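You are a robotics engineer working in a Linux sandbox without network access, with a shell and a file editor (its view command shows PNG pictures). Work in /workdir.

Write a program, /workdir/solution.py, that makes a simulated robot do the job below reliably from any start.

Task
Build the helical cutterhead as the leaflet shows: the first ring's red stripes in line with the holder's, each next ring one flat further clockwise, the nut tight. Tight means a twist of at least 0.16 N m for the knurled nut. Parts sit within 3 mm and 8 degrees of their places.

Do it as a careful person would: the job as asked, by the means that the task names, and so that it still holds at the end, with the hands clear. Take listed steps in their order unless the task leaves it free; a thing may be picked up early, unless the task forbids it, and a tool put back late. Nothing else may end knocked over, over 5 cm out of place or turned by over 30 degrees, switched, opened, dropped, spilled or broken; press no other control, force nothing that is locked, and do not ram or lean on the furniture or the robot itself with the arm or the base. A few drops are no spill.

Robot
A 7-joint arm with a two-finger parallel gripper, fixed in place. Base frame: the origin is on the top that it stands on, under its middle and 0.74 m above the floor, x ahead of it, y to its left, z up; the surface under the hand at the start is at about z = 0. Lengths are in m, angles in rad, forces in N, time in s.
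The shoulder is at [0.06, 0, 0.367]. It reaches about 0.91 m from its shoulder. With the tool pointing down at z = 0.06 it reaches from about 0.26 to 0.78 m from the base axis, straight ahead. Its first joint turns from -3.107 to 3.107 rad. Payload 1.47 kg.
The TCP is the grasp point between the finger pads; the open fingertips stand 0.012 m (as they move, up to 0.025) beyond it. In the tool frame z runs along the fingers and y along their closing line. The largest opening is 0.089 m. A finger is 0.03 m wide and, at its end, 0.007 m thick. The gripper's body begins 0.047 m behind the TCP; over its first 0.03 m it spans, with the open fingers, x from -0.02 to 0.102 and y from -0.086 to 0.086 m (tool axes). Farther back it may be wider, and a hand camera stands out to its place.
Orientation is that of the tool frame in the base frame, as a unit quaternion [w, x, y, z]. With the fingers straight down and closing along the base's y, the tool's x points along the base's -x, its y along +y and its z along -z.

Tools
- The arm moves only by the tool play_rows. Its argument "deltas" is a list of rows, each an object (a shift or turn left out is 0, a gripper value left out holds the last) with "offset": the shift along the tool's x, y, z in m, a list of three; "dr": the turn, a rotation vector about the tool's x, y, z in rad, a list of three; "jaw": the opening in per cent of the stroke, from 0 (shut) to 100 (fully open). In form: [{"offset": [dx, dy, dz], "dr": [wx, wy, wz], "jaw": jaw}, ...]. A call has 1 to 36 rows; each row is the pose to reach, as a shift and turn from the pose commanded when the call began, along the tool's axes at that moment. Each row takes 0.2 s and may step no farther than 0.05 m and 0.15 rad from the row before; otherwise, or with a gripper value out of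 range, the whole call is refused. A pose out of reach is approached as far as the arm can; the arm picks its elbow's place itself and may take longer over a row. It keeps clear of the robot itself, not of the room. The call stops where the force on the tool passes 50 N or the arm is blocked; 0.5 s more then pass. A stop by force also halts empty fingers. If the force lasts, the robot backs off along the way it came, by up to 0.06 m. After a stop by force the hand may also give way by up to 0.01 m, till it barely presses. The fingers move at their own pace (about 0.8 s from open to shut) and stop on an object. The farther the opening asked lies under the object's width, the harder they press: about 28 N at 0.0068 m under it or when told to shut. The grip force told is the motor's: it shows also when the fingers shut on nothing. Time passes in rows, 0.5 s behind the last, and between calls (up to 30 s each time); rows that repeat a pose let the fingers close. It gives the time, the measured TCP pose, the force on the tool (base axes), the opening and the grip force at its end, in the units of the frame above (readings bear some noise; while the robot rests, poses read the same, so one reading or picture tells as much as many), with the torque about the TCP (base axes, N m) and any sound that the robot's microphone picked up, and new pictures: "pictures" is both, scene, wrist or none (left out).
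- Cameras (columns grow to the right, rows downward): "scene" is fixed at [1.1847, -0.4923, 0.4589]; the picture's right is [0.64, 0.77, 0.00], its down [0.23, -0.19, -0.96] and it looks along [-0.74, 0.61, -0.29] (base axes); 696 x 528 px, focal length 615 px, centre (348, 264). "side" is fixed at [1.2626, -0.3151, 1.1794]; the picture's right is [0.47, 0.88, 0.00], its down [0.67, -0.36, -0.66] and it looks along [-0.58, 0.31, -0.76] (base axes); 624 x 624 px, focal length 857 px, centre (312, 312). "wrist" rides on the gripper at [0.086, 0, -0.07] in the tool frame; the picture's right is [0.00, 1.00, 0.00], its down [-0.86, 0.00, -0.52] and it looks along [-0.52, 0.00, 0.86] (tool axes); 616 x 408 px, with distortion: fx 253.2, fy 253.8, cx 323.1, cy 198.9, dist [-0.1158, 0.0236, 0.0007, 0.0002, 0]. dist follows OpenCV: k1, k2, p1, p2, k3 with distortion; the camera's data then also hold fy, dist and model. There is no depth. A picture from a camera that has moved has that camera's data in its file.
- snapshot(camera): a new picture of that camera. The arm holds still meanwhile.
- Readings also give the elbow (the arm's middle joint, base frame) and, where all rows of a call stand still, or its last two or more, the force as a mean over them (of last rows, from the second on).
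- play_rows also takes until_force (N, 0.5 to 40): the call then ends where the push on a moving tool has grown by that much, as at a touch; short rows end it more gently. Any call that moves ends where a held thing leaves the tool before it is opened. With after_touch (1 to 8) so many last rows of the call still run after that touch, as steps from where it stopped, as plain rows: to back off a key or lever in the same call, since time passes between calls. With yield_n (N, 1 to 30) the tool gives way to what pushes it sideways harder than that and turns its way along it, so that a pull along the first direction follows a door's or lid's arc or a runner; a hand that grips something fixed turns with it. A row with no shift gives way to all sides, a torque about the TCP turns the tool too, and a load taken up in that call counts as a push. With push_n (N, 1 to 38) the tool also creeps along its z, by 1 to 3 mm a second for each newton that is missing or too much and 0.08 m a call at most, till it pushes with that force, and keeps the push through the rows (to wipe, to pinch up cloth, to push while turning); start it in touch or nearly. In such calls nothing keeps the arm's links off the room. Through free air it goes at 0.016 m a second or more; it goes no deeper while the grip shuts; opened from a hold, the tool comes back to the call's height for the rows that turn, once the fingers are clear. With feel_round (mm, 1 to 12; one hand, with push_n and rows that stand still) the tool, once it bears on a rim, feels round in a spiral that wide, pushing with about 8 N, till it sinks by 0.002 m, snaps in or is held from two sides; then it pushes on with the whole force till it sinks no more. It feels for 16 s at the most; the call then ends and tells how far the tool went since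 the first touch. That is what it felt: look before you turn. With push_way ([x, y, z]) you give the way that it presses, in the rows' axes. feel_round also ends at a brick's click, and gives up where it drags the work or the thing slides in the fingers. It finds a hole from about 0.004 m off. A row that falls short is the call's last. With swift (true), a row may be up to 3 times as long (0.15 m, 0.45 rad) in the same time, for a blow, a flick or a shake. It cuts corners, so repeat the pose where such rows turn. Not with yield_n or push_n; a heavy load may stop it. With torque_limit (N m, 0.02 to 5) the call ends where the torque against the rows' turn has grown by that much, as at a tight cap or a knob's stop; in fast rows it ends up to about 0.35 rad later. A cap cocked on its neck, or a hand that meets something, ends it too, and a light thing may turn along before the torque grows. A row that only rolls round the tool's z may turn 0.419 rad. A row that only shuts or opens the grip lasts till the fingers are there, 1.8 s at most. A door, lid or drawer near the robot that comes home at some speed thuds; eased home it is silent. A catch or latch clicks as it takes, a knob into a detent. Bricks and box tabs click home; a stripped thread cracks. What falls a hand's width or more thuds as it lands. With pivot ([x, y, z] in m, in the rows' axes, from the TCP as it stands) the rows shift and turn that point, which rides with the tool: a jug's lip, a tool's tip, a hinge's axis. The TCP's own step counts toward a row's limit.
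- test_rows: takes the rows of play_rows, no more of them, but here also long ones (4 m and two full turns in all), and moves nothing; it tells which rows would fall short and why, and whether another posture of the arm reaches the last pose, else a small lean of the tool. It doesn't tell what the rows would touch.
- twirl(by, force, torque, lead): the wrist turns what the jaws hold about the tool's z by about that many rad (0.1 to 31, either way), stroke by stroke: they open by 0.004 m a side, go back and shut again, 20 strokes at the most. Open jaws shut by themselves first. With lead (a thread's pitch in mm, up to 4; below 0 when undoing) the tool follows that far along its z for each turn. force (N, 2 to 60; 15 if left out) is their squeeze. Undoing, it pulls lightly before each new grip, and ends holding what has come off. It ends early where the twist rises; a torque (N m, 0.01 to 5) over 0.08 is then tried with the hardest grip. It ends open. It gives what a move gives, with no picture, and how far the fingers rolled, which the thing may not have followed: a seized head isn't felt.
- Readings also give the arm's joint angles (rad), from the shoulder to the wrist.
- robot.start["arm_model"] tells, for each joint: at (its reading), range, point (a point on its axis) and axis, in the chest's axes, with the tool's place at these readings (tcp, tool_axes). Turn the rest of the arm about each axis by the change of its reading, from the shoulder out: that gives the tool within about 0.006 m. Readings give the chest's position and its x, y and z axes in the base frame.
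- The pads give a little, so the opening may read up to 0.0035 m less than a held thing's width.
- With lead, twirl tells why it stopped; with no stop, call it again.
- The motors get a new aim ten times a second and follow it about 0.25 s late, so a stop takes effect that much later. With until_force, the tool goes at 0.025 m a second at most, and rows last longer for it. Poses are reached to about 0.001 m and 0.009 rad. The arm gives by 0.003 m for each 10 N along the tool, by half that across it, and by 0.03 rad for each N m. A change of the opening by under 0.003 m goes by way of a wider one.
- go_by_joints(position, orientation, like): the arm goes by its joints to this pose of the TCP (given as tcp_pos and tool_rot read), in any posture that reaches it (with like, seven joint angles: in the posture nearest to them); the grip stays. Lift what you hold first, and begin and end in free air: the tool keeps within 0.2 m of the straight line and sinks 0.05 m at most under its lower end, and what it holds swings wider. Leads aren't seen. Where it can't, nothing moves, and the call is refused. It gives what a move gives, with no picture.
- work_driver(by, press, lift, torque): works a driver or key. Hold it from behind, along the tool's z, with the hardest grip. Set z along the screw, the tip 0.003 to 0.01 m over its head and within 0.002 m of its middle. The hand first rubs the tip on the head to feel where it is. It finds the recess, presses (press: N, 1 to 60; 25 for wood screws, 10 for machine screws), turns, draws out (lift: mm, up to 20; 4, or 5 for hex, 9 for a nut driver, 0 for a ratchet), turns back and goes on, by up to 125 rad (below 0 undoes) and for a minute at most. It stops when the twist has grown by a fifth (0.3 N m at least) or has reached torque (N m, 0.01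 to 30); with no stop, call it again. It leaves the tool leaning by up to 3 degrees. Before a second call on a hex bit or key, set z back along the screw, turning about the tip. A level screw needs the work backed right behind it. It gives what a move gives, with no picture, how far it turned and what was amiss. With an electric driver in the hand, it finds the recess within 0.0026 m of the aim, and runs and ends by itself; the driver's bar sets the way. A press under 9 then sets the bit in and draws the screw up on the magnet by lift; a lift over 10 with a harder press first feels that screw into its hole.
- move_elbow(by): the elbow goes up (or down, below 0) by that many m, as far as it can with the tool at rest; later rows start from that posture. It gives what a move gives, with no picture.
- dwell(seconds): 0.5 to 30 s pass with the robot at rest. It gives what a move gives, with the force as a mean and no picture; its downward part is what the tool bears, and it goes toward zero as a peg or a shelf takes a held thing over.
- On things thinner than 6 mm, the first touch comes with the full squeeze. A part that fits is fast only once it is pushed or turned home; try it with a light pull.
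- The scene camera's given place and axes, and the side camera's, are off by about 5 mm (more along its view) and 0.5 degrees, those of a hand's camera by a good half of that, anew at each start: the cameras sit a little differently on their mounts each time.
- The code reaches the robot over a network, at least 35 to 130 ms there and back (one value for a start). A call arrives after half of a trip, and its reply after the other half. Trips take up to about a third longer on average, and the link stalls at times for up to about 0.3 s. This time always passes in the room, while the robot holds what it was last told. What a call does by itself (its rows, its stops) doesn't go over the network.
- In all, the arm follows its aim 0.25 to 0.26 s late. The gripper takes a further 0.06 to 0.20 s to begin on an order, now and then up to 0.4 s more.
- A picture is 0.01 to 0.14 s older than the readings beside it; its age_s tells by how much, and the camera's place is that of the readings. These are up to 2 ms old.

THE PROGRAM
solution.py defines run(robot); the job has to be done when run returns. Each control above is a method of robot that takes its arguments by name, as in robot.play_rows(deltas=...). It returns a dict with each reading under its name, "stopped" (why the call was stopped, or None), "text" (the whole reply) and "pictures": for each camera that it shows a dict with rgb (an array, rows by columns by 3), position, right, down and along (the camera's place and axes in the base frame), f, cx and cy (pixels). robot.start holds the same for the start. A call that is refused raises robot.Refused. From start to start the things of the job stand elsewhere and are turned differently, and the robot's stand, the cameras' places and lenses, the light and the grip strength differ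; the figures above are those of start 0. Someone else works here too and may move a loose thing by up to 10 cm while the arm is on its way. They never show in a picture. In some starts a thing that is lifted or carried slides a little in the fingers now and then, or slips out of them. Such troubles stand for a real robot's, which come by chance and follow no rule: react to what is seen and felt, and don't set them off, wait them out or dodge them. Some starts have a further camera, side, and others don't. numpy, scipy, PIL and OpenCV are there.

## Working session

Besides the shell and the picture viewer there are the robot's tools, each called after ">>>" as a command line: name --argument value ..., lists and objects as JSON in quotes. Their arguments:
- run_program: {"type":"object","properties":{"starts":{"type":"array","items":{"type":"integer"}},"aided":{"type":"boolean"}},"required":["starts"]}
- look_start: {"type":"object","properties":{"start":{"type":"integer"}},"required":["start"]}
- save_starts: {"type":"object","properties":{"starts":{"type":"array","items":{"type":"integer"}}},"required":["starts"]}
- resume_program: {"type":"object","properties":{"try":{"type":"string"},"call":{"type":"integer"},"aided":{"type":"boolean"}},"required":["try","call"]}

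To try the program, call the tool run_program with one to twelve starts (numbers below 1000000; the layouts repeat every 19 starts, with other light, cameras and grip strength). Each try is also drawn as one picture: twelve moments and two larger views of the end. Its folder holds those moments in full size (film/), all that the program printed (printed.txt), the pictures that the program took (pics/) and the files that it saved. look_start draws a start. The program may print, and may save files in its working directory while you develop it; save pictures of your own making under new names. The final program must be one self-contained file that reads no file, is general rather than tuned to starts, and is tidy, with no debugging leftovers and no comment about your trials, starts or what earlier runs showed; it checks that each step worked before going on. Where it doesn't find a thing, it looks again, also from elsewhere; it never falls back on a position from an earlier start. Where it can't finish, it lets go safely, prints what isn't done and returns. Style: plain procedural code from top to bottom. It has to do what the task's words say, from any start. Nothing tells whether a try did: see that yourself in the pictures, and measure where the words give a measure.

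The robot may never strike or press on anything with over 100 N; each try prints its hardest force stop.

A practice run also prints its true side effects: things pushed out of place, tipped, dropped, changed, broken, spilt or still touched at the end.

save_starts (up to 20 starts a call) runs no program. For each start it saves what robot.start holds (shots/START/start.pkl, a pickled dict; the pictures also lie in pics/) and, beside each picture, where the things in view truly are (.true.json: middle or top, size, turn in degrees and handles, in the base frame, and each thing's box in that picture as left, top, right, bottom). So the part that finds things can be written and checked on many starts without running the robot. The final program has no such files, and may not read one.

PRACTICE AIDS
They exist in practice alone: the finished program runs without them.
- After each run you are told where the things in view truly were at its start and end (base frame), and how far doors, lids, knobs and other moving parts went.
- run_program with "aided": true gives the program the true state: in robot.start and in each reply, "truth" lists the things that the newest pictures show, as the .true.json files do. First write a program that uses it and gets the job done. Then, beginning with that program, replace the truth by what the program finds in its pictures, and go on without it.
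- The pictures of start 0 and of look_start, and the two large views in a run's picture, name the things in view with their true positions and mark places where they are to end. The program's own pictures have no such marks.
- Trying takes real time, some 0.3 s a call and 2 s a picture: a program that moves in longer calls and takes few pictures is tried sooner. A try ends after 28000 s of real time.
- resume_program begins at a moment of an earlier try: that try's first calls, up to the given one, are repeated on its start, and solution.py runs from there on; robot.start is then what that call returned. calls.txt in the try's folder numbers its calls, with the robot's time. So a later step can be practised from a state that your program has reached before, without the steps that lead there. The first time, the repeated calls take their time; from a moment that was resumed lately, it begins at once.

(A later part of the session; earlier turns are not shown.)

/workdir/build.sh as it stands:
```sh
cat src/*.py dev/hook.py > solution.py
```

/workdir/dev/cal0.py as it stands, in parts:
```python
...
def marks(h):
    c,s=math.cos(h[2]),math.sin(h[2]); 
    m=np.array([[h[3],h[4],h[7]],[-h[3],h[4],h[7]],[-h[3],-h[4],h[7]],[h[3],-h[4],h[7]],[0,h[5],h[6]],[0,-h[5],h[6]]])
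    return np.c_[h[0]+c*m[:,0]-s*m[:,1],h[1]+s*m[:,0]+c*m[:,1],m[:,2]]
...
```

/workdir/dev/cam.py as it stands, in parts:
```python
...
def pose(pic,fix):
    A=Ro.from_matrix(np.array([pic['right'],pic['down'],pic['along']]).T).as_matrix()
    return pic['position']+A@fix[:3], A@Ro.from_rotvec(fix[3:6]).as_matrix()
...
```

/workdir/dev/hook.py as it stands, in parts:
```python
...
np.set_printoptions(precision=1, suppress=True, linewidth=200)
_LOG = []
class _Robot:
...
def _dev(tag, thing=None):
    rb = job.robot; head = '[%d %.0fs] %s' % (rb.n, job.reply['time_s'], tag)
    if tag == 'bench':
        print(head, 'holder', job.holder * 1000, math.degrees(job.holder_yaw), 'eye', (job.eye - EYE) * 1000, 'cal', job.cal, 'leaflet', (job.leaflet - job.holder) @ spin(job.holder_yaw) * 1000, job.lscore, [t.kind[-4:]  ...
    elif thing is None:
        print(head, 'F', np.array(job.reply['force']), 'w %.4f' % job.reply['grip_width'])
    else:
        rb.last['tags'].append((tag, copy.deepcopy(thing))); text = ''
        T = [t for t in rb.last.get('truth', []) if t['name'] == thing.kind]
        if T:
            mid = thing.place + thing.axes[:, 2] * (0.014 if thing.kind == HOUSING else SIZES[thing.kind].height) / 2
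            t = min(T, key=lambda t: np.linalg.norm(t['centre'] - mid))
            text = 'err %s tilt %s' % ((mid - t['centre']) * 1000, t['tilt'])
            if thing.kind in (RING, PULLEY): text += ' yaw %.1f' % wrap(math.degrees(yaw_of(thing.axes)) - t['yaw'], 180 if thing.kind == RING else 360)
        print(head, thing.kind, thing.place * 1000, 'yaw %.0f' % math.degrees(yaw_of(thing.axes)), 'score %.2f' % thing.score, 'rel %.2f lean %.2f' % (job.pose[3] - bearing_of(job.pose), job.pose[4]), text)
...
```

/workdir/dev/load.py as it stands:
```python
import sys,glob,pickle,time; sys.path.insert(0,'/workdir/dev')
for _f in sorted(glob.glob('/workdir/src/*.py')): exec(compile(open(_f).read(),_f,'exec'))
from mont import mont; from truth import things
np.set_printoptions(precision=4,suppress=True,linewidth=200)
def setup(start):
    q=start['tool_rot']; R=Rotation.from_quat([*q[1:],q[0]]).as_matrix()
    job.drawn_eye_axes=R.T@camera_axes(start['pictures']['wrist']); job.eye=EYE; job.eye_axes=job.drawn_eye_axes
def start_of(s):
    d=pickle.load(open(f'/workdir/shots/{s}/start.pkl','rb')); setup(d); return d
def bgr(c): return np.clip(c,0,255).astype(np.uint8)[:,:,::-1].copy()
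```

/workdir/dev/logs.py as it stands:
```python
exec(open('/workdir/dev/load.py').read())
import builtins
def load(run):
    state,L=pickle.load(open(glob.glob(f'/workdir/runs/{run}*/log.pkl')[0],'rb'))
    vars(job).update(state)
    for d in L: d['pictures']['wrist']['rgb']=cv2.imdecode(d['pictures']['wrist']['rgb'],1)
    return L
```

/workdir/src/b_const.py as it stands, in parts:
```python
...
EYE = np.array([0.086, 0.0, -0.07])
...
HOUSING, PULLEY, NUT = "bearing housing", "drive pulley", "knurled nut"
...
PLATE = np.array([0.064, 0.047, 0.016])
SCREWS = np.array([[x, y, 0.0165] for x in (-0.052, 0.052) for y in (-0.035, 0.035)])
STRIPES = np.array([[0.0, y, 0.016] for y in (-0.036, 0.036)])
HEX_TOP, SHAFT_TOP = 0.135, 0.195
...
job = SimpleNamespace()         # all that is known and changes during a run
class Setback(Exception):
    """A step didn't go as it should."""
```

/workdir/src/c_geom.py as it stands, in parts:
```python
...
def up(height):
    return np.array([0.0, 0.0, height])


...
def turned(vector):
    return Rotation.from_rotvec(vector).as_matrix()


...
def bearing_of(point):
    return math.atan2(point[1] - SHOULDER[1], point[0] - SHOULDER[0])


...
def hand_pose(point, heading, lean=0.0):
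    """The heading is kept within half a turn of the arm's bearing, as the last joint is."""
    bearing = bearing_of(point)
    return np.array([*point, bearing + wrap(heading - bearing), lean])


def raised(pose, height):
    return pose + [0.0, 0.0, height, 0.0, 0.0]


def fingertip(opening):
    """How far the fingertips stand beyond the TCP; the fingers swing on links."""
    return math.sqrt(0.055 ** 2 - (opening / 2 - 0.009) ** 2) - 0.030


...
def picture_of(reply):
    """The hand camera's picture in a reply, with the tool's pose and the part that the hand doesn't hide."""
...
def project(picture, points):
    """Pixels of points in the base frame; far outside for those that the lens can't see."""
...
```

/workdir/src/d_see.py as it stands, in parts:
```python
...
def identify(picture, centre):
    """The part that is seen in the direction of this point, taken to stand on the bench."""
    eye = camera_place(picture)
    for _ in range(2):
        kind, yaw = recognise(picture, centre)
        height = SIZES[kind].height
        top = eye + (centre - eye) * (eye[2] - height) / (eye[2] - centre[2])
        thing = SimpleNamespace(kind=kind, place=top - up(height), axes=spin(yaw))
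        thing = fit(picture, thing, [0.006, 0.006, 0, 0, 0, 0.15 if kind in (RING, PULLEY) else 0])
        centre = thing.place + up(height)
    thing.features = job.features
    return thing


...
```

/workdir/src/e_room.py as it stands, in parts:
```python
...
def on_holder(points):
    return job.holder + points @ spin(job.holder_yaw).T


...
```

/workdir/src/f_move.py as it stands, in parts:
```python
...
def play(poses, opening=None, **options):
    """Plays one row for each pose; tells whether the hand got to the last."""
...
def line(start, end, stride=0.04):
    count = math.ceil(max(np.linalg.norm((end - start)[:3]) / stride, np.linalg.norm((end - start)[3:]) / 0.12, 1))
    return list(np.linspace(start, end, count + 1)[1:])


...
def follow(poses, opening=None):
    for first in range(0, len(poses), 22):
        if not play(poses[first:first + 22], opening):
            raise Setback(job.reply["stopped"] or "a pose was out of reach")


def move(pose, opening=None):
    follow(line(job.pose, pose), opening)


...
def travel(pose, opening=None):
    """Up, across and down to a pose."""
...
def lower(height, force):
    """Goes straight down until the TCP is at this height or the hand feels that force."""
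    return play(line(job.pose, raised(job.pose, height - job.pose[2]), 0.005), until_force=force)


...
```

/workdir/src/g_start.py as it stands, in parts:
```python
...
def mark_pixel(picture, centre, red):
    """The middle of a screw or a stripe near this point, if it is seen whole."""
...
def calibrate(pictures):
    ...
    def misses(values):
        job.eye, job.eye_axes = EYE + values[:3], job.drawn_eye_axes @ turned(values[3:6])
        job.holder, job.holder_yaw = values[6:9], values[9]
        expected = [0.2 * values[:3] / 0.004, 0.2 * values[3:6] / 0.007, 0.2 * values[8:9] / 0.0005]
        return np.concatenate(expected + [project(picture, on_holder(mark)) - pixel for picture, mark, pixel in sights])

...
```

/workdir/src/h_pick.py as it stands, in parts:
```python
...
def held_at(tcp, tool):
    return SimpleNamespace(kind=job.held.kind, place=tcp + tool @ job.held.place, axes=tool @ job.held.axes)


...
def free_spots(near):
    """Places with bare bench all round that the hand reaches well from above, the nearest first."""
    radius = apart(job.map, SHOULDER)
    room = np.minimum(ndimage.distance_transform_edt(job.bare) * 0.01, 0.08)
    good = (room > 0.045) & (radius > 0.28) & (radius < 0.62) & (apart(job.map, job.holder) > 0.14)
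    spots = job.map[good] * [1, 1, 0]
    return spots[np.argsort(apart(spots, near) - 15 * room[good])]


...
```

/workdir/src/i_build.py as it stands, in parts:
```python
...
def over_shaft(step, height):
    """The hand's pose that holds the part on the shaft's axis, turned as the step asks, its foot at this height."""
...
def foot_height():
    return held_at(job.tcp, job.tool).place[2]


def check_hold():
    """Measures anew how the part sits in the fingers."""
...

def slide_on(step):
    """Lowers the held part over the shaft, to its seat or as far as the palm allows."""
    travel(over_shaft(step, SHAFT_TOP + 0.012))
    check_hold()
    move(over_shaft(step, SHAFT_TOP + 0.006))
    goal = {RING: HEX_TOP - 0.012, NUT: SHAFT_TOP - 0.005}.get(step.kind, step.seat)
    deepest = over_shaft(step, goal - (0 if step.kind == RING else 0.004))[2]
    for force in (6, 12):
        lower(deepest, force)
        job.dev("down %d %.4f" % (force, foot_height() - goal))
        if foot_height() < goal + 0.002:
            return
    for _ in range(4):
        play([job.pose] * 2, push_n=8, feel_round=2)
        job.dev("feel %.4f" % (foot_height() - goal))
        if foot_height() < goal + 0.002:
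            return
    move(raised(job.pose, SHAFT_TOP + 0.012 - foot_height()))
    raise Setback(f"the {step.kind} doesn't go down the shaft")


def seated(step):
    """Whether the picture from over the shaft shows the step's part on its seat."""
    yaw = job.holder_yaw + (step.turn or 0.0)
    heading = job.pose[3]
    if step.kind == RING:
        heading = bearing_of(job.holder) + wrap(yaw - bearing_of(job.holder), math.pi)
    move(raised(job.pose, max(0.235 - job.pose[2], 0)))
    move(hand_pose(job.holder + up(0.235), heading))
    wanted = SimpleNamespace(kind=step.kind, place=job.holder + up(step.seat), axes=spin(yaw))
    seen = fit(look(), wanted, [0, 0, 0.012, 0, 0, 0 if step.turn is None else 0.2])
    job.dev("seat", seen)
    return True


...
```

```bash
cd /workdir; cat > dev/t5.py <<'EOF'
exec(open('/workdir/dev/logs.py').read())
np.set_printoptions(precision=2,suppress=True,linewidth=200)
for run in sys.argv[1:]:
  L=load(run); first=[i for i,d in enumerate(L) if d['tags']][0]
  for name,D in (('cal',L[1:first]),('all',L[1:])):
    pics=[picture_of(d) for d in D]; marks=np.vstack([SCREWS,STRIPES]); S=[]
    for i,p in enumerate(pics):
        for k,m in enumerate(marks):
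            px=mark_pixel(p,on_holder(m),k>=4)
            if px is not None and np.linalg.norm(px-project(p,on_holder(m)))<2: S.append((i,k,px))
    keep=(job.eye,job.eye_axes,job.holder,job.holder_yaw)
    for free in (0,1,2):
        def res(v):
            job.eye,job.eye_axes=EYE+v[:3],job.drawn_eye_axes@turned(v[3:6]); job.holder,job.holder_yaw=np.r_[v[6:8],0],v[8]
            M=marks.copy(); M[:4,2]+=v[9]; M[4:,2]+=v[10]
            if free>=1: M[:4,0]+=np.sign(M[:4,0])*v[11]; M[:4,1]+=np.sign(M[:4,1])*v[12]; M[4:,1]+=np.sign(M[4:,1])*v[13]
            out=[]
            for i,k,px in S:
                q=project(pics[i],on_holder(M[k]))
                if free>=2: c=np.array([323,199]); q=(q-c)*(1+v[14])+c+v[15:17]*1000
                out.append(q-px)
            return np.concatenate(out+[v[9:]*1e-3])
        s=least_squares(res,np.r_[np.zeros(6),keep[2][:2],keep[3],np.zeros((2,5,8)[free])],loss='soft_l1',f_scale=0.3,x_scale=1e-3)
        sd=np.sqrt(np.diag(np.linalg.inv(s.jac.T@s.jac)))*s.fun.std()
        print(name,len(S),'rms %.3f'%s.fun.std(),s.x*1000,'\n              sd',sd*1000)
        if name=='cal' and free==1:
            r=s.fun[:2*len(S)].reshape(-1,2)
            for i in range(len(pics)):
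                j=[j for j,o in enumerate(S) if o[0]==i]
                if j: print('      ',i,[S[a][1] for a in j],r[j].mean(0),r[j].std(0))
    job.eye,job.eye_axes,job.holder,job.holder_yaw=keep
  print('camera pos - tcp model', np.array([d['pictures']['wrist']['position']-(d['tcp_pos']+picture_of(d).tool@EYE) for d in L[:14]])*1000)
EOF
python3 dev/t5.py 007
```

```text
cal 51 rms 0.103 [ -0.66  -2.02  -5.48   2.2    4.     5.47 480.24 190.04   0.02   0.04   0.81] 
              sd [0.1  0.07 0.11 0.31 0.22 0.27 0.02 0.02 0.42 0.08 0.12]
cal 51 rms 0.097 [ -0.74  -2.02  -5.34   2.21   4.     5.49 480.24 190.05  -0.     0.11   0.83  -0.07  -0.05  -0.09] 
              sd [0.09 0.07 0.11 0.29 0.2  0.26 0.02 0.02 0.39 0.08 0.12 0.03 0.02 0.04]
       0 [0, 1, 2, 3, 5] [-0.02 -0.04] [0.12 0.05]
       1 [0, 1, 2, 3, 4, 5] [ 0.05 -0.02] [0.15 0.1 ]
       2 [0, 1, 2, 3, 4, 5] [-0.05  0.01] [0.05 0.04]
       3 [0, 1, 2, 3, 5] [-0.    0.05] [0.03 0.05]
       4 [0, 1, 2, 3, 4] [ 0.1  -0.01] [0.06 0.06]
       5 [0, 1, 2, 3, 4] [-0.02  0.08] [0.08 0.11]
       6 [0, 1, 2, 3, 4] [-0.03 -0.08] [0.09 0.06]
       7 [1, 2, 3, 4, 5] [-0.01  0.02] [0.06 0.08]
       8 [0, 1, 3, 5] [0.   0.08] [0.05 0.11]
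       9 [0, 1, 3, 4, 5] [ 0.02 -0.07] [0.16 0.09]
cal 51 rms 0.093 [ -0.45  -2.04  -6.08  -1.4    2.87   5.38 480.24 190.05  -0.04   0.09   0.83  -0.04  -0.03  -0.07   1.59  -0.32   1.  ] 
              sd [0.18 0.07 0.39 2.23 0.98 0.26 0.02 0.02 0.38 0.1  0.13 0.03 0.03 0.04 0.96 0.27 0.6 ]
all 281 rms 0.211 [ -0.2   -2.03  -4.85   0.59   3.87   5.58 480.2  190.07  -0.43  -0.11   0.44] 
              sd [0.05 0.06 0.11 0.15 0.19 0.16 0.03 0.02 0.3  0.11 0.12]
all 281 rms 0.201 [ -0.21  -2.07  -4.82   0.61   4.     5.63 480.22 190.07  -0.3   -0.13   0.51  -0.07  -0.03   0.14] 
              sd [0.05 0.06 0.11 0.16 0.19 0.15 0.02 0.02 0.29 0.1  0.11 0.02 0.02 0.03]
all 281 rms 0.187 [ -0.16  -2.03  -4.45   3.8    1.76   5.33 480.23 190.05  -0.07  -0.24   0.37  -0.02  -0.02   0.14  -0.32  -0.59  -0.99] 
              sd [0.05 0.05 0.12 0.52 0.37 0.15 0.02 0.02 0.26 0.1  0.11 0.02 0.02 0.03 0.27 0.09 0.15]
camera pos - tcp model [[ 0.97 -0.93  0.54]
 [ 0.73 -0.59  0.69]
 [ 0.76 -0.69  0.54]
 [ 0.46 -0.32  0.96]
 [ 0.45  0.02  0.34]
 [ 0.55 -0.96  0.46]
 [ 0.22 -1.04  0.82]
 [ 0.31 -0.93  0.19]
 [ 0.69 -0.53  0.65]
 [ 0.2  -0.67  0.52]
 [ 0.19 -0.6   0.62]
 [ 0.71 -0.77  0.59]
 [ 0.83 -1.08  0.63]
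 [ 0.41 -1.    0.59]]
```

```bash
cd /workdir; cat > solution.py <<'EOF'
import numpy as np
from scipy.spatial.transform import Rotation
np.set_printoptions(precision=2,suppress=True)
def run(robot):
    R=Rotation.from_quat(np.roll(robot.start['tool_rot'],-1)).as_matrix()
    def step(d,tag='',**kw):
        r=robot.play_rows(deltas=[{'offset':(np.array(d)/1000@R).tolist()}]*kw.pop('n',3),**kw)
        print(tag,d,np.array(r['tcp_pos'])*1000,r.get('mean force'),r['torque'],r['grip_width'],(r['stopped'] or '')[:70]); return r
    step([0,0,0])
    for i in range(6): r=step([0,0,-1],'push')
    for i in range(3):
        f=np.array(r['mean force']); d=np.clip(f*0.15,-0.6,0.6); d[2]=0
        r=step(d.round(2).tolist(),'shift')
    for off in ([1.2,0,0],[0,1.2,0],[-1.2,0,0]):
        step([0,0,14],'up'); step(off,'off'); step([0,0,-7])
        for i in range(7): r=step([0,0,-1],'push')
        step([0,0,14],'up'); step((-np.array(off)).tolist(),'back'); step([0,0,-14],'down',until_force=10)
    step([0,0,14],'up'); step([1.8,0,0],'off')
    rows=[{'offset':[0,0,0.002*k]} for k in range(1,8)]
    try:
        r=robot.play_rows(deltas=rows,yield_n=2,until_force=15); print(r['text'])
    except robot.Refused as e: print(e)
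EOF
```

```text
(no output)
```

>>> resume_program --try "007_start0" --call 147

```text
start 0: the program ran to its end; ended at 326 s after 52 calls; force stops 0; side effects: ch ring7 is still touched; ch ring7 does not stay where it was left; picture: runs/008_start0/film.png
truly, at the start (base frame, m): cutter ring middle [0.38, 0.081, 0.008], turned -29.0 degrees; cutter ring middle [0.332, 0.167, 0.008], turned -96.0 degrees; cutter ring middle [0.229, 0.101, 0.008], turned 144.0 degrees; cutter ring middle [0.52, 0.292, 0.008], turned -138.0 degrees; cutter ring middle [0.253, 0.191, 0.008], turned 3.0 degrees; cutter ring middle [0.205, 0.288, 0.008], turned 5.0 degrees; cutter ring middle [0.298, 0.272, 0.008], turned 162.0 degrees; end collar middle [0.376, 0.282, 0.005], turned -32.0 degrees; ball bearing middle [0.602, 0.108, 0.005], turned 82.0 degrees; bearing housing middle [0.468, 0.05, 0.007], turned -29.0 degrees; drive pulley middle [0.796, 0.052, 0.012], turned -35.0 degrees; knurled nut middle [0.707, 0.16, 0.007], turned 96.0 degrees
truly, at the end (base frame, m): cutter ring middle [0.48, 0.19, 0.053], turned 120.0 degrees; cutter ring middle [0.48, 0.19, 0.068], turned 60.0 degrees; cutter ring middle [0.229, 0.101, 0.008], turned 144.0 degrees; cutter ring middle [0.48, 0.19, 0.038], turned 0.0 degrees; cutter ring middle [0.253, 0.191, 0.008], turned 3.0 degrees; cutter ring middle [0.205, 0.288, 0.008], turned 5.0 degrees; cutter ring middle [0.482, 0.19, 0.138], turned -180.0 degrees; end collar middle [0.376, 0.282, 0.005], turned -32.0 degrees; ball bearing middle [0.602, 0.108, 0.005], turned 82.0 degrees; bearing housing middle [0.468, 0.05, 0.007], turned -29.0 degrees; drive pulley middle [0.796, 0.052, 0.012], turned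 -35.0 degrees; knurled nut middle [0.707, 0.16, 0.007], turned 96.0 degrees; leaflet middle [0.481, 0.452, 0.133], turned 2.0 degrees
 [-0.02, -0.01, -0.01] 0.052 
push [0, 0, -1] [480.1 190.4 156.1] [0.2, -0.13, -0.69] [-0.05, -0.03, 0.03] 0.052 
push [0, 0, -1] [479.9 190.3 155.8] [1.0, -2.03, 1.18] [-0.06, -0.03, -0.02] 0.052 
push [0, 0, -1] [479.6 190.2 153.1] [0.88, -3.1, -0.72] [-0.08, -0.02, 0.0] 0.052 
push [0, 0, -1] [479.6 190.2 152.3] [-0.56, -2.22, -1.05] [-0.07, 0.0, -0.02] 0.052 
push [0, 0, -1] [479.8 190.2 151.6] [-0.67, -2.65, -0.69] [-0.06, 0.01, -0.02] 0.052 
push [0, 0, -1] [479.7 190.3 150.3] [-1.32, -2.74, -0.3] [-0.05, 0.02, -0.04] 0.052 
up [0, 0, 14] [479.5 191.7 164.4] [-0.06, -0.02, -1.36] [0.03, 0.0, -0.05] 0.052 
back [-0.0, -1.2, -0.0] [479.4 190.2 164.7] [-0.11, -0.12, -1.45] [-0.02, -0.03, -0.01] 0.052 
down [0, 0, -14] [479.5 189.6 150.4] [0.34, 0.22, -1.72] [0.01, 0.0, 0.05] 0.052 
up [0, 0, 14] [479.4 189.9 164.6] [-0.26, -0.15, -1.62] [-0.01, -0.01, 0.02] 0.052 
off [-1.2, 0, 0] [478.  189.8 164.1] [0.05, 0.33, -1.46] [-0.02, 0.02, 0.01] 0.052 
 [0, 0, -7] [478.4 189.9 157. ] [0.3, 0.39, -1.34] [0.0, -0.01, -0.04] 0.052 
push [0, 0, -1] [478.6 189.9 156.8] [0.5, -0.04, -0.61] [0.01, -0.05, -0.06] 0.052 
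push [0, 0, -1] [479.2 189.8 156.2] [1.59, 0.06, 0.09] [-0.04, -0.04, -0.02] 0.052 
push [0, 0, -1] [479.2 189.8 156.1] [2.43, -1.71, 2.12] [-0.01, -0.09, -0.02] 0.052 
push [0, 0, -1] [479.2 189.9 154.4] [4.08, 0.13, -0.35] [0.01, -0.16, -0.04] 0.052 
push [0, 0, -1] [479.2 189.7 153.7] [4.04, 0.2, 0.02] [-0.01, -0.11, -0.02] 0.052 
push [0, 0, -1] [479.1 189.9 152.4] [4.19, 0.17, 0.12] [0.02, -0.14, -0.05] 0.052 
push [0, 0, -1] [479.4 190.  151.5] [4.03, -0.17, -0.18] [0.0, -0.15, -0.01] 0.052 
up [0, 0, 14] [477.9 189.8 164. ] [0.18, 0.0, -1.44] [-0.01, 0.02, 0.01] 0.052 
back [1.2, -0.0, -0.0] [479.7 190.  164.4] [0.3, 0.23, -1.64] [-0.01, 0.01, -0.01] 0.052 
down [0, 0, -14] [479.7 190.  150.4] [0.08, 0.0, -1.47] [0.0, 0.03, -0.01] 0.052 
up [0, 0, 14] [479.6 189.8 164.3] [0.04, -0.11, -0.99] [-0.03, 0.03, 0.02] 0.052 
off [1.8, 0, 0] [481.5 190.1 164.8] [-0.26, -0.15, -1.64] [0.01, -0.02, 0.02] 0.052 
time_s: 325.7
tcp_pos: [0.4813, 0.1901, 0.1559]
tool_rot: [0.001, 1.0, 0.003, -0.003]
force: [-6.0, -2.5, 11.2]
torque: [-0.1, 0.24, 0.02]
grip_width: 0.052
grasp_force: 27.5
joint angles: [-0.155, 0.309, 0.578, 2.257, -0.279, 0.648, 0.62]
elbow: [0.1936, 0.0067, 0.6324]
joints allow a turn about the tool's z of: [2.618, -4.189]
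chest position: [-0.0001, -0.0002, 0.3669]
chest axes: [[1.0, 0.0, 0.0002], [0.0, 1.0, 0.0001], [-0.0002, -0.0001, 1.0]]
```

```bash
cd /workdir; cat runs/008_start0/printed.txt | head -40
```

```text
 [0, 0, 0] [480.5 190.1 156.1] [-0.04, -0.03, -1.43] [0.01, 0.02, 0.0] 0.052 
push [0, 0, -1] [480.3 189.7 155.9] [-0.36, -0.26, -1.1] [0.01, -0.01, 0.0] 0.052 
push [0, 0, -1] [480.1 189.7 155.6] [-1.48, -0.45, 1.85] [-0.01, 0.05, -0.01] 0.052 
push [0, 0, -1] [480.1 189.7 155.5] [-3.7, -0.33, 5.62] [0.0, 0.12, 0.0] 0.052 
push [0, 0, -1] [479.9 189.6 151.8] [-2.2, 1.23, -0.68] [0.05, 0.04, -0.03] 0.052 
push [0, 0, -1] [479.9 189.6 151.3] [-2.0, 1.36, -0.88] [0.04, 0.06, -0.02] 0.052 
push [0, 0, -1] [480.  189.8 150.5] [-2.25, 1.22, -0.18] [0.03, 0.09, -0.04] 0.052 
shift [-0.34, 0.18, 0.0] [480.  189.8 150.5] [-2.37, 1.06, -1.0] [0.01, 0.06, -0.02] 0.052 
shift [-0.36, 0.16, 0.0] [479.9 189.8 150.5] [-0.59, 0.28, -1.6] [-0.02, 0.0, -0.03] 0.052 
shift [-0.09, 0.04, 0.0] [480.  189.9 150.3] [-0.41, 0.28, -1.25] [-0.03, 0.04, -0.02] 0.052 
up [0, 0, 14] [479.5 189.8 163.9] [-0.58, 0.15, -1.25] [-0.01, -0.01, 0.01] 0.052 
off [1.2, 0, 0] [481.3 190.1 164.2] [-0.04, -0.04, -1.46] [0.02, 0.0, -0.01] 0.052 
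 [0, 0, -7] [480.9 190.6 156.9] [0.07, 0.06, -1.87] [0.01, -0.02, -0.01] 0.052 
push [0, 0, -1] [481.2 190.  156.2] [-0.84, -0.22, -0.5] [0.03, 0.04, -0.04] 0.052 
push [0, 0, -1] [480.8 190.  155.9] [-1.65, -0.74, 2.3] [0.03, 0.06, -0.01] 0.052 
push [0, 0, -1] [480.4 190.  155.6] [-1.7, -0.69, 2.69] [-0.04, 0.07, 0.0] 0.052 
push [0, 0, -1] [480.  189.8 152.9] [-1.48, -0.59, 1.69] [0.0, 0.0, 0.0] 0.052 
push [0, 0, -1] [480.  190.  152.1] [-3.26, -0.3, -0.77] [0.0, 0.08, -0.04] 0.052 
push [0, 0, -1] [480.  190.  151.8] [-2.16, 0.36, -0.88] [0.0, 0.05, -0.04] 0.052 
push [0, 0, -1] [479.9 189.8 150.4] [-2.56, 0.88, -1.29] [0.05, 0.01, -0.01] 0.052 
up [0, 0, 14] [481.  190.  164.9] [-0.24, 0.15, -1.31] [-0.01, -0.02, 0.01] 0.052 
back [-1.2, -0.0, -0.0] [479.4 190.  164.4] [0.38, -0.15, -1.63] [0.0, -0.03, -0.03] 0.052 
down [0, 0, -14] [479.7 190.  150. ] [0.08, -0.05, -1.49] [0.02, 0.03, 0.01] 0.052 
up [0, 0, 14] [479.6 189.8 163.7] [-0.26, 0.0, -1.4] [-0.01, 0.01, -0.01] 0.052 
off [0, 1.2, 0] [479.8 190.6 164.3] [0.11, -0.12, -1.54] [-0.03, 0.02, 0.02] 0.052 
 [0, 0, -7] [479.9 190.6 156.7] [0.09, 0.14, -1.51] [-0.01, -0.02, -0.01] 0.052 
push [0, 0, -1] [479.9 190.6 156.2] [0.18, 0.14, -1.39] [-0.02, -0.01, -0.01] 0.052 
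push [0, 0, -1] [480.1 190.4 156.1] [0.2, -0.13, -0.69] [-0.05, -0.03, 0.03] 0.052 
push [0, 0, -1] [479.9 190.3 155.8] [1.0, -2.03, 1.18] [-0.06, -0.03, -0.02] 0.052 
push [0, 0, -1] [479.6 190.2 153.1] [0.88, -3.1, -0.72] [-0.08, -0.02, 0.0] 0.052 
push [0, 0, -1] [479.6 190.2 152.3] [-0.56, -2.22, -1.05] [-0.07, 0.0, -0.02] 0.052 
push [0, 0, -1] [479.8 190.2 151.6] [-0.67, -2.65, -0.69] [-0.06, 0.01, -0.02] 0.052 
push [0, 0, -1] [479.7 190.3 150.3] [-1.32, -2.74, -0.3] [-0.05, 0.02, -0.04] 0.052 
up [0, 0, 14] [479.5 191.7 164.4] [-0.06, -0.02, -1.36] [0.03, 0.0, -0.05] 0.052 
back [-0.0, -1.2, -0.0] [479.4 190.2 164.7] [-0.11, -0.12, -1.45] [-0.02, -0.03, -0.01] 0.052 
down [0, 0, -14] [479.5 189.6 150.4] [0.34, 0.22, -1.72] [0.01, 0.0, 0.05] 0.052 
up [0, 0, 14] [479.4 189.9 164.6] [-0.26, -0.15, -1.62] [-0.01, -0.01, 0.02] 0.052 
off [-1.2, 0, 0] [478.  189.8 164.1] [0.05, 0.33, -1.46] [-0.02, 0.02, 0.01] 0.052 
 [0, 0, -7] [478.4 189.9 157. ] [0.3, 0.39, -1.34] [0.0, -0.01, -0.04] 0.052 
push [0, 0, -1] [478.6 189.9 156.8] [0.5, -0.04, -0.61] [0.01, -0.05, -0.06] 0.052 
```

```bash
cd /workdir; python3 - <<'EOF'
import re
def sub(f,a,b,n=1):
    s=open(f).read(); assert a in s,(f,a); open(f,'w').write(s.replace(a,b) if n==0 else s.replace(a,b,n))
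sub('src/b_const.py','y, 0.0165]','y, 0.016]'); sub('src/b_const.py','[[0.0, y, 0.016]','[[0.0, y, 0.0167]')
sub('src/g_start.py','0.2 * values[8:9] / 0.0005','0.2 * values[8:9] / 0.002')
sub('src/d_see.py','''        top = eye + (centre - eye) * (eye[2] - height) / (eye[2] - centre[2])''','''        top = eye + (centre - eye) * (eye[2] - job.holder[2] - height) / (eye[2] - centre[2])''')
sub('src/h_pick.py','spots = job.map[good] * [1, 1, 0]','spots = job.map[good] * [1, 1, 0] + up(job.holder[2])')
s=open('src/i_build.py').read()
a=s.index('def slide_on'); b=s.index('def seated')
s=s[:a]+'''def push_down(deepest):
    """Lowers the held part; at each touch it presses lightly and gives way to the side force of the chamfer."""
    weight, stalls = np.array(job.reply["mean force"]), 0
    while stalls < 3 and not lower(deepest, 6):
        before = job.tcp[2]
        follow(line(job.pose, raised(job.pose, max(deepest - job.pose[2], -0.004)), 0.001) + [job.pose] * 0, None)
        play([job.pose] * 2)
        push = job.reply["mean force"] - weight
        job.dev("press %.4f push %s" % (job.tcp[2] - deepest, push))
        if job.pose[2] < deepest + 0.0005 and np.hypot(*push[:2]) < 2.5:
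            return
        move(np.array([*(job.pose[:2] + np.clip(0.0003 * push[:2], -0.001, 0.001)), job.tcp[2], *job.pose[3:]]))
        stalls += job.tcp[2] > before - 0.002


def slide_on(step):
    """Lowers the held part over the shaft: to its seat, to the thread's start, or as far as the palm allows."""
    travel(over_shaft(step, SHAFT_TOP + 0.012))
    check_hold()
    move(over_shaft(step, SHAFT_TOP + 0.006))
    goal = SHAFT_TOP - 0.006 if step.kind == NUT else step.seat
    deepest = max(over_shaft(step, goal - 0.002)[2], job.holder[2] + SHAFT_TOP - 0.045)
    push_down(deepest)
    job.dev("down %.4f" % (foot_height() - goal))
    if job.tcp[2] > deepest + 0.0045:
        move(over_shaft(step, SHAFT_TOP + 0.012))
        raise Setback(f"the {step.kind} doesn't go down the shaft")


'''+s[b:]
s=s.replace(" + [job.pose] * 0, None)",")").replace("return held_at(job.tcp, job.tool).place[2]","return held_at(job.tcp, job.tool).place[2] - job.holder[2]")
open('src/i_build.py','w').write(s)
sub('dev/hook.py','''job.lscore, [t.kind[-4:] for t in job.things])''','''np.round(job.lscore, 2).tolist(), len(job.things))
        if TOUCH:
            spot = free_spots(job.holder)[0]
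            for w in (0.052, 0.03):
                travel(hand_pose(spot + up(0.04), bearing_of(spot)), w) if w > .05 else move(hand_pose(spot + up(0.04), bearing_of(spot)), w)
                play([job.pose]); lower(0.01, 3); z = job.tcp[2]; out = []
                for k in range(3): play([raised(job.pose, -0.001)] * 3); out.append((job.tcp[2], job.reply['mean force'][2]))
                print('touch', job.reply['grip_width'], z, out, 'formula', fingertip(job.reply['grip_width']))
                move(raised(job.pose, 0.02))''')
sub('dev/hook.py','_LOG = []','_LOG = []; TOUCH = True')
sub('dev/hook.py',"'cal', job.cal,","'cal %d %.2f' % job.cal,")
sub('dev/hook.py',"math.degrees(job.holder_yaw),","'%.1f' % math.degrees(job.holder_yaw),")
EOF
sh build.sh
```

```text
(no output)
```

>>> run_program --starts '[1,2,3,8]' --aided true

```text
start 1: the program ran to its end; ended at 106 s after 59 calls; force stops 0; side effects: ch ring1 is still touched; picture: runs/009_start1/film.png
truly, at the start (base frame, m): cutter ring middle [0.36, 0.257, 0.008], turned 65.0 degrees; cutter ring middle [0.336, 0.172, 0.008], turned 72.0 degrees; cutter ring middle [0.172, 0.235, 0.008], turned 165.0 degrees; cutter ring middle [0.332, 0.348, 0.008], turned 109.0 degrees; cutter ring middle [0.24, 0.341, 0.008], turned 11.0 degrees; cutter ring middle [0.173, 0.454, 0.008], turned -46.0 degrees; cutter ring middle [0.308, 0.436, 0.008], turned -179.0 degrees; end collar middle [0.673, 0.355, 0.005], turned 172.0 degrees; ball bearing middle [0.76, 0.257, 0.005], turned -4.0 degrees; bearing housing middle [0.489, 0.226, 0.007], turned -48.0 degrees; drive pulley middle [0.655, 0.442, 0.012], turned 152.0 degrees; knurled nut middle [0.771, 0.377, 0.007], turned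 107.0 degrees
truly, at the end (base frame, m): cutter ring middle [0.48, 0.339, 0.207], turned 0.0 degrees; cutter ring middle [0.336, 0.172, 0.008], turned 72.0 degrees; cutter ring middle [0.172, 0.235, 0.008], turned 165.0 degrees; cutter ring middle [0.332, 0.348, 0.008], turned 109.0 degrees; cutter ring middle [0.24, 0.341, 0.008], turned 11.0 degrees; cutter ring middle [0.173, 0.454, 0.008], turned -46.0 degrees; cutter ring middle [0.308, 0.436, 0.008], turned -179.0 degrees; end collar middle [0.673, 0.355, 0.005], turned 172.0 degrees; ball bearing middle [0.76, 0.257, 0.005], turned -4.0 degrees; bearing housing middle [0.489, 0.226, 0.007], turned -48.0 degrees; drive pulley middle [0.655, 0.442, 0.012], turned 152.0 degrees; knurled nut middle [0.771, 0.377, 0.007], turned 107.0 degrees; leaflet middle [0.504, 0.599, 0.133], turned -1.0 degrees
[28 56s] bench holder [480.3 339.6   0.2] -0.0 eye [-2.  -2.7  4.7] cal 52 0.18 leaflet [ 19.6 163.3  -0.4] [0.2, 0.91] 12
touch 0.0523 0.0228 [(np.float64(0.0227), 2.45), (np.float64(0.0226), 4.93), (np.float64(0.0226), 6.68)] formula 0.022257798461090952
touch 0.0301 0.0251 [(np.float64(0.0251), 2.6), (np.float64(0.025), 4.21), (np.float64(0.025), 4.2)] formula 0.024666237295061746
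[46 88s] hover cutter ring [360.  256.7   0.2] yaw -115 score 1.00 rel 0.00 lean 0.26 err [-0.  -0.3 -0.3] tilt 0 yaw 0.2
[50 93s] pre cutter ring [360.2 256.9   0.2] yaw -114 score 0.99 rel 0.43 lean 0.00 err [ 0.2 -0.1 -0.3] tilt 0 yaw 0.5
[54 98s] grip cutter ring [360.8 256.8   0.2] yaw -115 score 0.97 rel 0.44 lean 0.00 err [ 0.8 -0.2 -0.3] tilt 0 yaw -0.6
[58 106s] held cutter ring [479.4 338.1 205.4] yaw 180 score 0.87 rel -0.68 lean 0.00 err [ 0.4 -0.9 -0.1] tilt 0 yaw -0.0
Traceback (most recent call last):
  File "solution.py", line 1088, in run
    try: _run(_Robot(robot))
         ~~~~^^^^^^^^^^^^^^^
  File "solution.py", line 1028, in run
    mount(step)
    ~~~~~^^^^^^
  File "solution.py", line 1009, in mount
    slide_on(step)
    ~~~~~~~~^^^^^^
  File "solution.py", line 962, in slide_on
    push_down(deepest)
    ~~~~~~~~~^^^^^^^^^
  File "solution.py", line 942, in push_down
    weight, stalls = np.array(job.reply["mean force"]), 0
                              ~~~~~~~~~^^^^^^^^^^^^^^
KeyError: 'mean force'
Traceback (most recent call last):
  File "solution.py", line 1088, in run
    try: _run(_Robot(robot))
         ~~~~^^^^^^^^^^^^^^^
  File "solution.py", line 1028, in run
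    mount(step)
    ~~~~~^^^^^^
  File "solution.py", line 1009, in mount
    slide_on(step)
    ~~~~~~~~^^^^^^
  File "solution.py", line 962, in slide_on
    push_down(deepest)
    ~~~~~~~~~^^^^^^^^^
  File "solution.py", line 942, in push_down
    weight, stalls = np.array(job.reply["mean force"]), 0
                              ~~~~~~~~~^^^^^^^^^^^^^^
KeyError: 'mean force'

real 61 s, cpu 7 s, robot 106 s, calls 59

start 2: the program ran to its end; ended at 106 s after 58 calls; force stops 0; side effects: ch ring4 is still touched; picture: runs/009_start2/film.png
truly, at the start (base frame, m): cutter ring middle [0.677, -0.289, 0.008], turned -99.0 degrees; cutter ring middle [0.585, -0.322, 0.008], turned -173.0 degrees; cutter ring middle [0.742, -0.428, 0.008], turned -93.0 degrees; cutter ring middle [0.375, -0.384, 0.008], turned 36.0 degrees; cutter ring middle [0.65, -0.458, 0.008], turned 140.0 degrees; cutter ring middle [0.58, -0.625, 0.008], turned -154.0 degrees; cutter ring middle [0.468, -0.48, 0.008], turned -42.0 degrees; end collar middle [0.299, -0.095, 0.005], turned -156.0 degrees; ball bearing middle [0.533, -0.086, 0.005], turned 139.0 degrees; bearing housing middle [0.362, 0.083, 0.007], turned 133.0 degrees; drive pulley middle [0.302, -0.262, 0.012], turned -52.0 degrees; knurled nut middle [0.209, -0.07, 0.007], turned -175.0 degrees
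truly, at the end (base frame, m): cutter ring middle [0.677, -0.289, 0.008], turned -99.0 degrees; cutter ring middle [0.585, -0.322, 0.008], turned -173.0 degrees; cutter ring middle [0.742, -0.428, 0.008], turned -93.0 degrees; cutter ring middle [0.445, -0.29, 0.209], turned 135.0 degrees; cutter ring middle [0.65, -0.458, 0.008], turned 140.0 degrees; cutter ring middle [0.58, -0.625, 0.008], turned -154.0 degrees; cutter ring middle [0.468, -0.48, 0.008], turned -42.0 degrees; end collar middle [0.299, -0.095, 0.005], turned -156.0 degrees; ball bearing middle [0.533, -0.086, 0.005], turned 139.0 degrees; bearing housing middle [0.362, 0.083, 0.007], turned 133.0 degrees; drive pulley middle [0.302, -0.262, 0.012], turned -52.0 degrees; knurled nut middle [0.209, -0.07, 0.007], turned -175.0 degrees; leaflet middle [0.166, -0.406, 0.133], turned 136.0 degrees
[28 57s] bench holder [ 445.1 -290.1    0.1] 135.0 eye [-0.4 -0.4 -2.6] cal 52 0.13 leaflet [119.1 185.2  -0.7] [0.2, 0.89] 12
touch 0.0527 0.0227 [(np.float64(0.0227), 2.01), (np.float64(0.0226), 5.34), (np.float64(0.0226), 7.47)] formula 0.0221917378518861
touch 0.03 0.0252 [(np.float64(0.0252), 2.13), (np.float64(0.0251), 4.0), (np.float64(0.0251), 6.8)] formula 0.02467174773134658
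[45 86s] hover cutter ring [ 375.4 -383.4    0.1] yaw -144 score 1.00 rel 0.00 lean 0.26 err [ 0.4  0.6 -0.4] tilt 0 yaw 0.4
[49 91s] pre cutter ring [ 375.1 -383.6    0.1] yaw -144 score 1.00 rel -0.05 lean 0.00 err [ 0.1  0.4 -0.4] tilt 0 yaw -0.1
[53 97s] grip cutter ring [ 375.  -383.8    0.1] yaw -144 score 0.97 rel -0.06 lean 0.00 err [ 0.   0.2 -0.4] tilt 0 yaw -0.3
[57 105s] held cutter ring [ 445.7 -290.3  207.4] yaw -45 score 0.91 rel 1.44 lean 0.00 err [-0.2 -0.3 -0.1] tilt 0 yaw 0.0
Traceback (most recent call last):
  File "solution.py", line 1088, in run
    try: _run(_Robot(robot))
         ~~~~^^^^^^^^^^^^^^^
  File "solution.py", line 1028, in run
    mount(step)
    ~~~~~^^^^^^
  File "solution.py", line 1009, in mount
    slide_on(step)
    ~~~~~~~~^^^^^^
  File "solution.py", line 962, in slide_on
    push_down(deepest)
    ~~~~~~~~~^^^^^^^^^
  File "solution.py", line 942, in push_down
    weight, stalls = np.array(job.reply["mean force"]), 0
                              ~~~~~~~~~^^^^^^^^^^^^^^
KeyError: 'mean force'
Traceback (most recent call last):
  File "solution.py", line 1088, in run
    try: _run(_Robot(robot))
         ~~~~^^^^^^^^^^^^^^^
  File "solution.py", line 1028, in run
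    mount(step)
    ~~~~~^^^^^^
  File "solution.py", line 1009, in mount
    slide_on(step)
    ~~~~~~~~^^^^^^
  File "solution.py", line 962, in slide_on
    push_down(deepest)
    ~~~~~~~~~^^^^^^^^^
  File "solution.py", line 942, in push_down
    weight, stalls = np.array(job.reply["mean force"]), 0
                              ~~~~~~~~~^^^^^^^^^^^^^^
KeyError: 'mean force'

real 60 s, cpu 7 s, robot 106 s, calls 58

start 3: the program ran to its end; ended at 35 s after 18 calls; force stops 0; side effects: none; picture: runs/009_start3/film.png
truly, at the start (base frame, m): cutter ring middle [0.084, -0.351, 0.008], turned 3.0 degrees; cutter ring middle [0.103, -0.171, 0.008], turned 1.0 degrees; cutter ring middle [0.189, -0.003, 0.008], turned 28.0 degrees; cutter ring middle [0.193, -0.192, 0.008], turned -169.0 degrees; cutter ring middle [0.169, -0.093, 0.008], turned -63.0 degrees; cutter ring middle [0.376, -0.041, 0.008], turned 103.0 degrees; cutter ring middle [0.315, -0.209, 0.008], turned 143.0 degrees; end collar middle [0.239, -0.601, 0.005], turned 78.0 degrees; ball bearing middle [0.107, -0.485, 0.005], turned -1.0 degrees; bearing housing middle [0.321, -0.475, 0.007], turned 30.0 degrees; drive pulley middle [0.162, -0.311, 0.012], turned -24.0 degrees; knurled nut middle [0.197, -0.701, 0.007], turned 146.0 degrees
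truly, at the end (base frame, m): cutter ring middle [0.084, -0.351, 0.008], turned 3.0 degrees; cutter ring middle [0.103, -0.171, 0.008], turned 1.0 degrees; cutter ring middle [0.189, -0.003, 0.008], turned 28.0 degrees; cutter ring middle [0.193, -0.192, 0.008], turned -169.0 degrees; cutter ring middle [0.169, -0.093, 0.008], turned -63.0 degrees; cutter ring middle [0.376, -0.041, 0.008], turned 103.0 degrees; cutter ring middle [0.315, -0.209, 0.008], turned 143.0 degrees; end collar middle [0.239, -0.601, 0.005], turned 78.0 degrees; ball bearing middle [0.107, -0.485, 0.005], turned -1.0 degrees; bearing housing middle [0.321, -0.475, 0.007], turned 30.0 degrees; drive pulley middle [0.162, -0.311, 0.012], turned -24.0 degrees; knurled nut middle [0.197, -0.701, 0.007], turned 146.0 degrees; leaflet middle [0.508, -0.353, 0.133], turned -92.0 degrees
Stopped: a pose was out of reach. Not done: cutter ring, cutter ring, cutter ring, cutter ring, cutter ring, cutter ring, cutter ring, end collar, ball bearing, bearing housing, drive pulley, knurled nut.
Traceback (most recent call last):
  File "solution.py", line 1088, in run
    try: _run(_Robot(robot))
         ~~~~^^^^^^^^^^^^^^^
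  File "solution.py", line 1033, in run
    move(gate(job.pose))
    ~~~~^^^^^^^^^^^^^^^^
  File "solution.py", line 593, in move
    follow(line(job.pose, pose), opening)
    ~~~~~~^^^^^^^^^^^^^^^^^^^^^^^^^^^^^^^
  File "solution.py", line 588, in follow
    if not play(poses[first:first + 22], opening):
           ~~~~^^^^^^^^^^^^^^^^^^^^^^^^^^^^^^^^^^
  File "solution.py", line 545, in play
    reply = note(job.robot.play_rows(deltas=rows_for(poses, opening), **options))
                 ~~~~~~~~~~~~~~~~~~~^^^^^^^^^^^^^^^^^^^^^^^^^^^^^^^^^^^^^^^^^^^^
  File "solution.py", line 1046, in call
    r = getattr(self.r, name)(**kw)
Refused: row 1 steps farther than a row can; nothing moved
Traceback (most recent call last):
  File "solution.py", line 1088, in run
    try: _run(_Robot(robot))
         ~~~~^^^^^^^^^^^^^^^
  File "solution.py", line 1033, in run
    move(gate(job.pose))
    ~~~~^^^^^^^^^^^^^^^^
  File "solution.py", line 593, in move
    follow(line(job.pose, pose), opening)
    ~~~~~~^^^^^^^^^^^^^^^^^^^^^^^^^^^^^^^
  File "solution.py", line 588, in follow
    if not play(poses[first:first + 22], opening):
           ~~~~^^^^^^^^^^^^^^^^^^^^^^^^^^^^^^^^^^
  File "solution.py", line 545, in play
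    reply = note(job.robot.play_rows(deltas=rows_for(poses, opening), **options))
                 ~~~~~~~~~~~~~~~~~~~^^^^^^^^^^^^^^^^^^^^^^^^^^^^^^^^^^^^^^^^^^^^
  File "solution.py", line 1046, in call
    r = getattr(self.r, name)(**kw)
Refused: row 1 steps farther than a row can; nothing moved

real 23 s, cpu 3 s, robot 35 s, calls 18

start 8: the program ran to its end; ended at 106 s after 58 calls; force stops 0; side effects: ch ring4 is still touched; picture: runs/009_start8/film.png
truly, at the start (base frame, m): cutter ring middle [0.261, 0.352, 0.008], turned -77.0 degrees; cutter ring middle [0.163, 0.421, 0.008], turned 72.0 degrees; cutter ring middle [0.252, 0.484, 0.008], turned 38.0 degrees; cutter ring middle [0.361, 0.265, 0.008], turned 67.0 degrees; cutter ring middle [0.37, 0.432, 0.008], turned -72.0 degrees; cutter ring middle [0.479, 0.541, 0.008], turned -13.0 degrees; cutter ring middle [0.45, 0.36, 0.008], turned 83.0 degrees; end collar middle [0.19, 0.184, 0.005], turned -155.0 degrees; ball bearing middle [0.459, 0.282, 0.005], turned 167.0 degrees; bearing housing middle [0.447, 0.027, 0.007], turned 47.0 degrees; drive pulley middle [0.42, -0.149, 0.012], turned -129.0 degrees; knurled nut middle [0.275, 0.035, 0.007], turned -91.0 degrees; leaflet middle [0.607, 0.255, 0.133], turned -90.0 degrees
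truly, at the end (base frame, m): cutter ring middle [0.261, 0.352, 0.008], turned -77.0 degrees; cutter ring middle [0.163, 0.421, 0.008], turned 72.0 degrees; cutter ring middle [0.252, 0.484, 0.008], turned 38.0 degrees; cutter ring middle [0.34, 0.17, 0.208], turned 90.0 degrees; cutter ring middle [0.37, 0.432, 0.008], turned -72.0 degrees; cutter ring middle [0.479, 0.541, 0.008], turned -13.0 degrees; cutter ring middle [0.45, 0.36, 0.008], turned 83.0 degrees; end collar middle [0.19, 0.184, 0.005], turned -155.0 degrees; ball bearing middle [0.459, 0.282, 0.005], turned 167.0 degrees; bearing housing middle [0.447, 0.027, 0.007], turned 47.0 degrees; drive pulley middle [0.42, -0.149, 0.012], turned -129.0 degrees; knurled nut middle [0.275, 0.035, 0.007], turned -91.0 degrees; leaflet middle [0.607, 0.255, 0.133], turned -90.0 degrees
[28 59s] bench holder [339.9 170.2   0.4] 270.0 eye [-3.1  1.9  1.2] cal 51 0.15 leaflet [-84.  171.   -0.7] [0.29, 0.91] 12
touch 0.0523 0.0228 [(np.float64(0.0227), 2.76), (np.float64(0.0226), 6.45), (np.float64(0.0225), 9.02)] formula 0.022257798461090952
touch 0.0299 0.025 [(np.float64(0.0249), 4.14), (np.float64(0.0249), 6.69), (np.float64(0.0249), 9.98)] formula 0.024677211889415136
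[45 88s] hover cutter ring [361.3 265.2   0.4] yaw -112 score 1.00 rel 0.00 lean 0.26 err [ 0.3  0.2 -0.1] tilt 0 yaw 0.7
[49 94s] pre cutter ring [360.8 265.1   0.4] yaw -113 score 1.00 rel 0.46 lean 0.00 err [-0.2  0.1 -0.1] tilt 0 yaw 0.3
[53 99s] grip cutter ring [360.6 265.3   0.4] yaw -113 score 0.99 rel 0.45 lean 0.00 err [-0.4  0.3 -0.1] tilt 0 yaw 0.3
[57 106s] held cutter ring [339.7 169.8 207.4] yaw -90 score 0.93 rel 1.03 lean 0.00 err [-0.3 -0.2  0.9] tilt 0 yaw 0.3
Traceback (most recent call last):
  File "solution.py", line 1088, in run
    try: _run(_Robot(robot))
         ~~~~^^^^^^^^^^^^^^^
  File "solution.py", line 1028, in run
    mount(step)
    ~~~~~^^^^^^
  File "solution.py", line 1009, in mount
    slide_on(step)
    ~~~~~~~~^^^^^^
  File "solution.py", line 962, in slide_on
    push_down(deepest)
    ~~~~~~~~~^^^^^^^^^
  File "solution.py", line 942, in push_down
    weight, stalls = np.array(job.reply["mean force"]), 0
                              ~~~~~~~~~^^^^^^^^^^^^^^
KeyError: 'mean force'
Traceback (most recent call last):
  File "solution.py", line 1088, in run
    try: _run(_Robot(robot))
         ~~~~^^^^^^^^^^^^^^^
  File "solution.py", line 1028, in run
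    mount(step)
    ~~~~~^^^^^^
  File "solution.py", line 1009, in mount
    slide_on(step)
    ~~~~~~~~^^^^^^
  File "solution.py", line 962, in slide_on
    push_down(deepest)
    ~~~~~~~~~^^^^^^^^^
  File "solution.py", line 942, in push_down
    weight, stalls = np.array(job.reply["mean force"]), 0
                              ~~~~~~~~~^^^^^^^^^^^^^^
KeyError: 'mean force'

real 61 s, cpu 7 s, robot 106 s, calls 58
```

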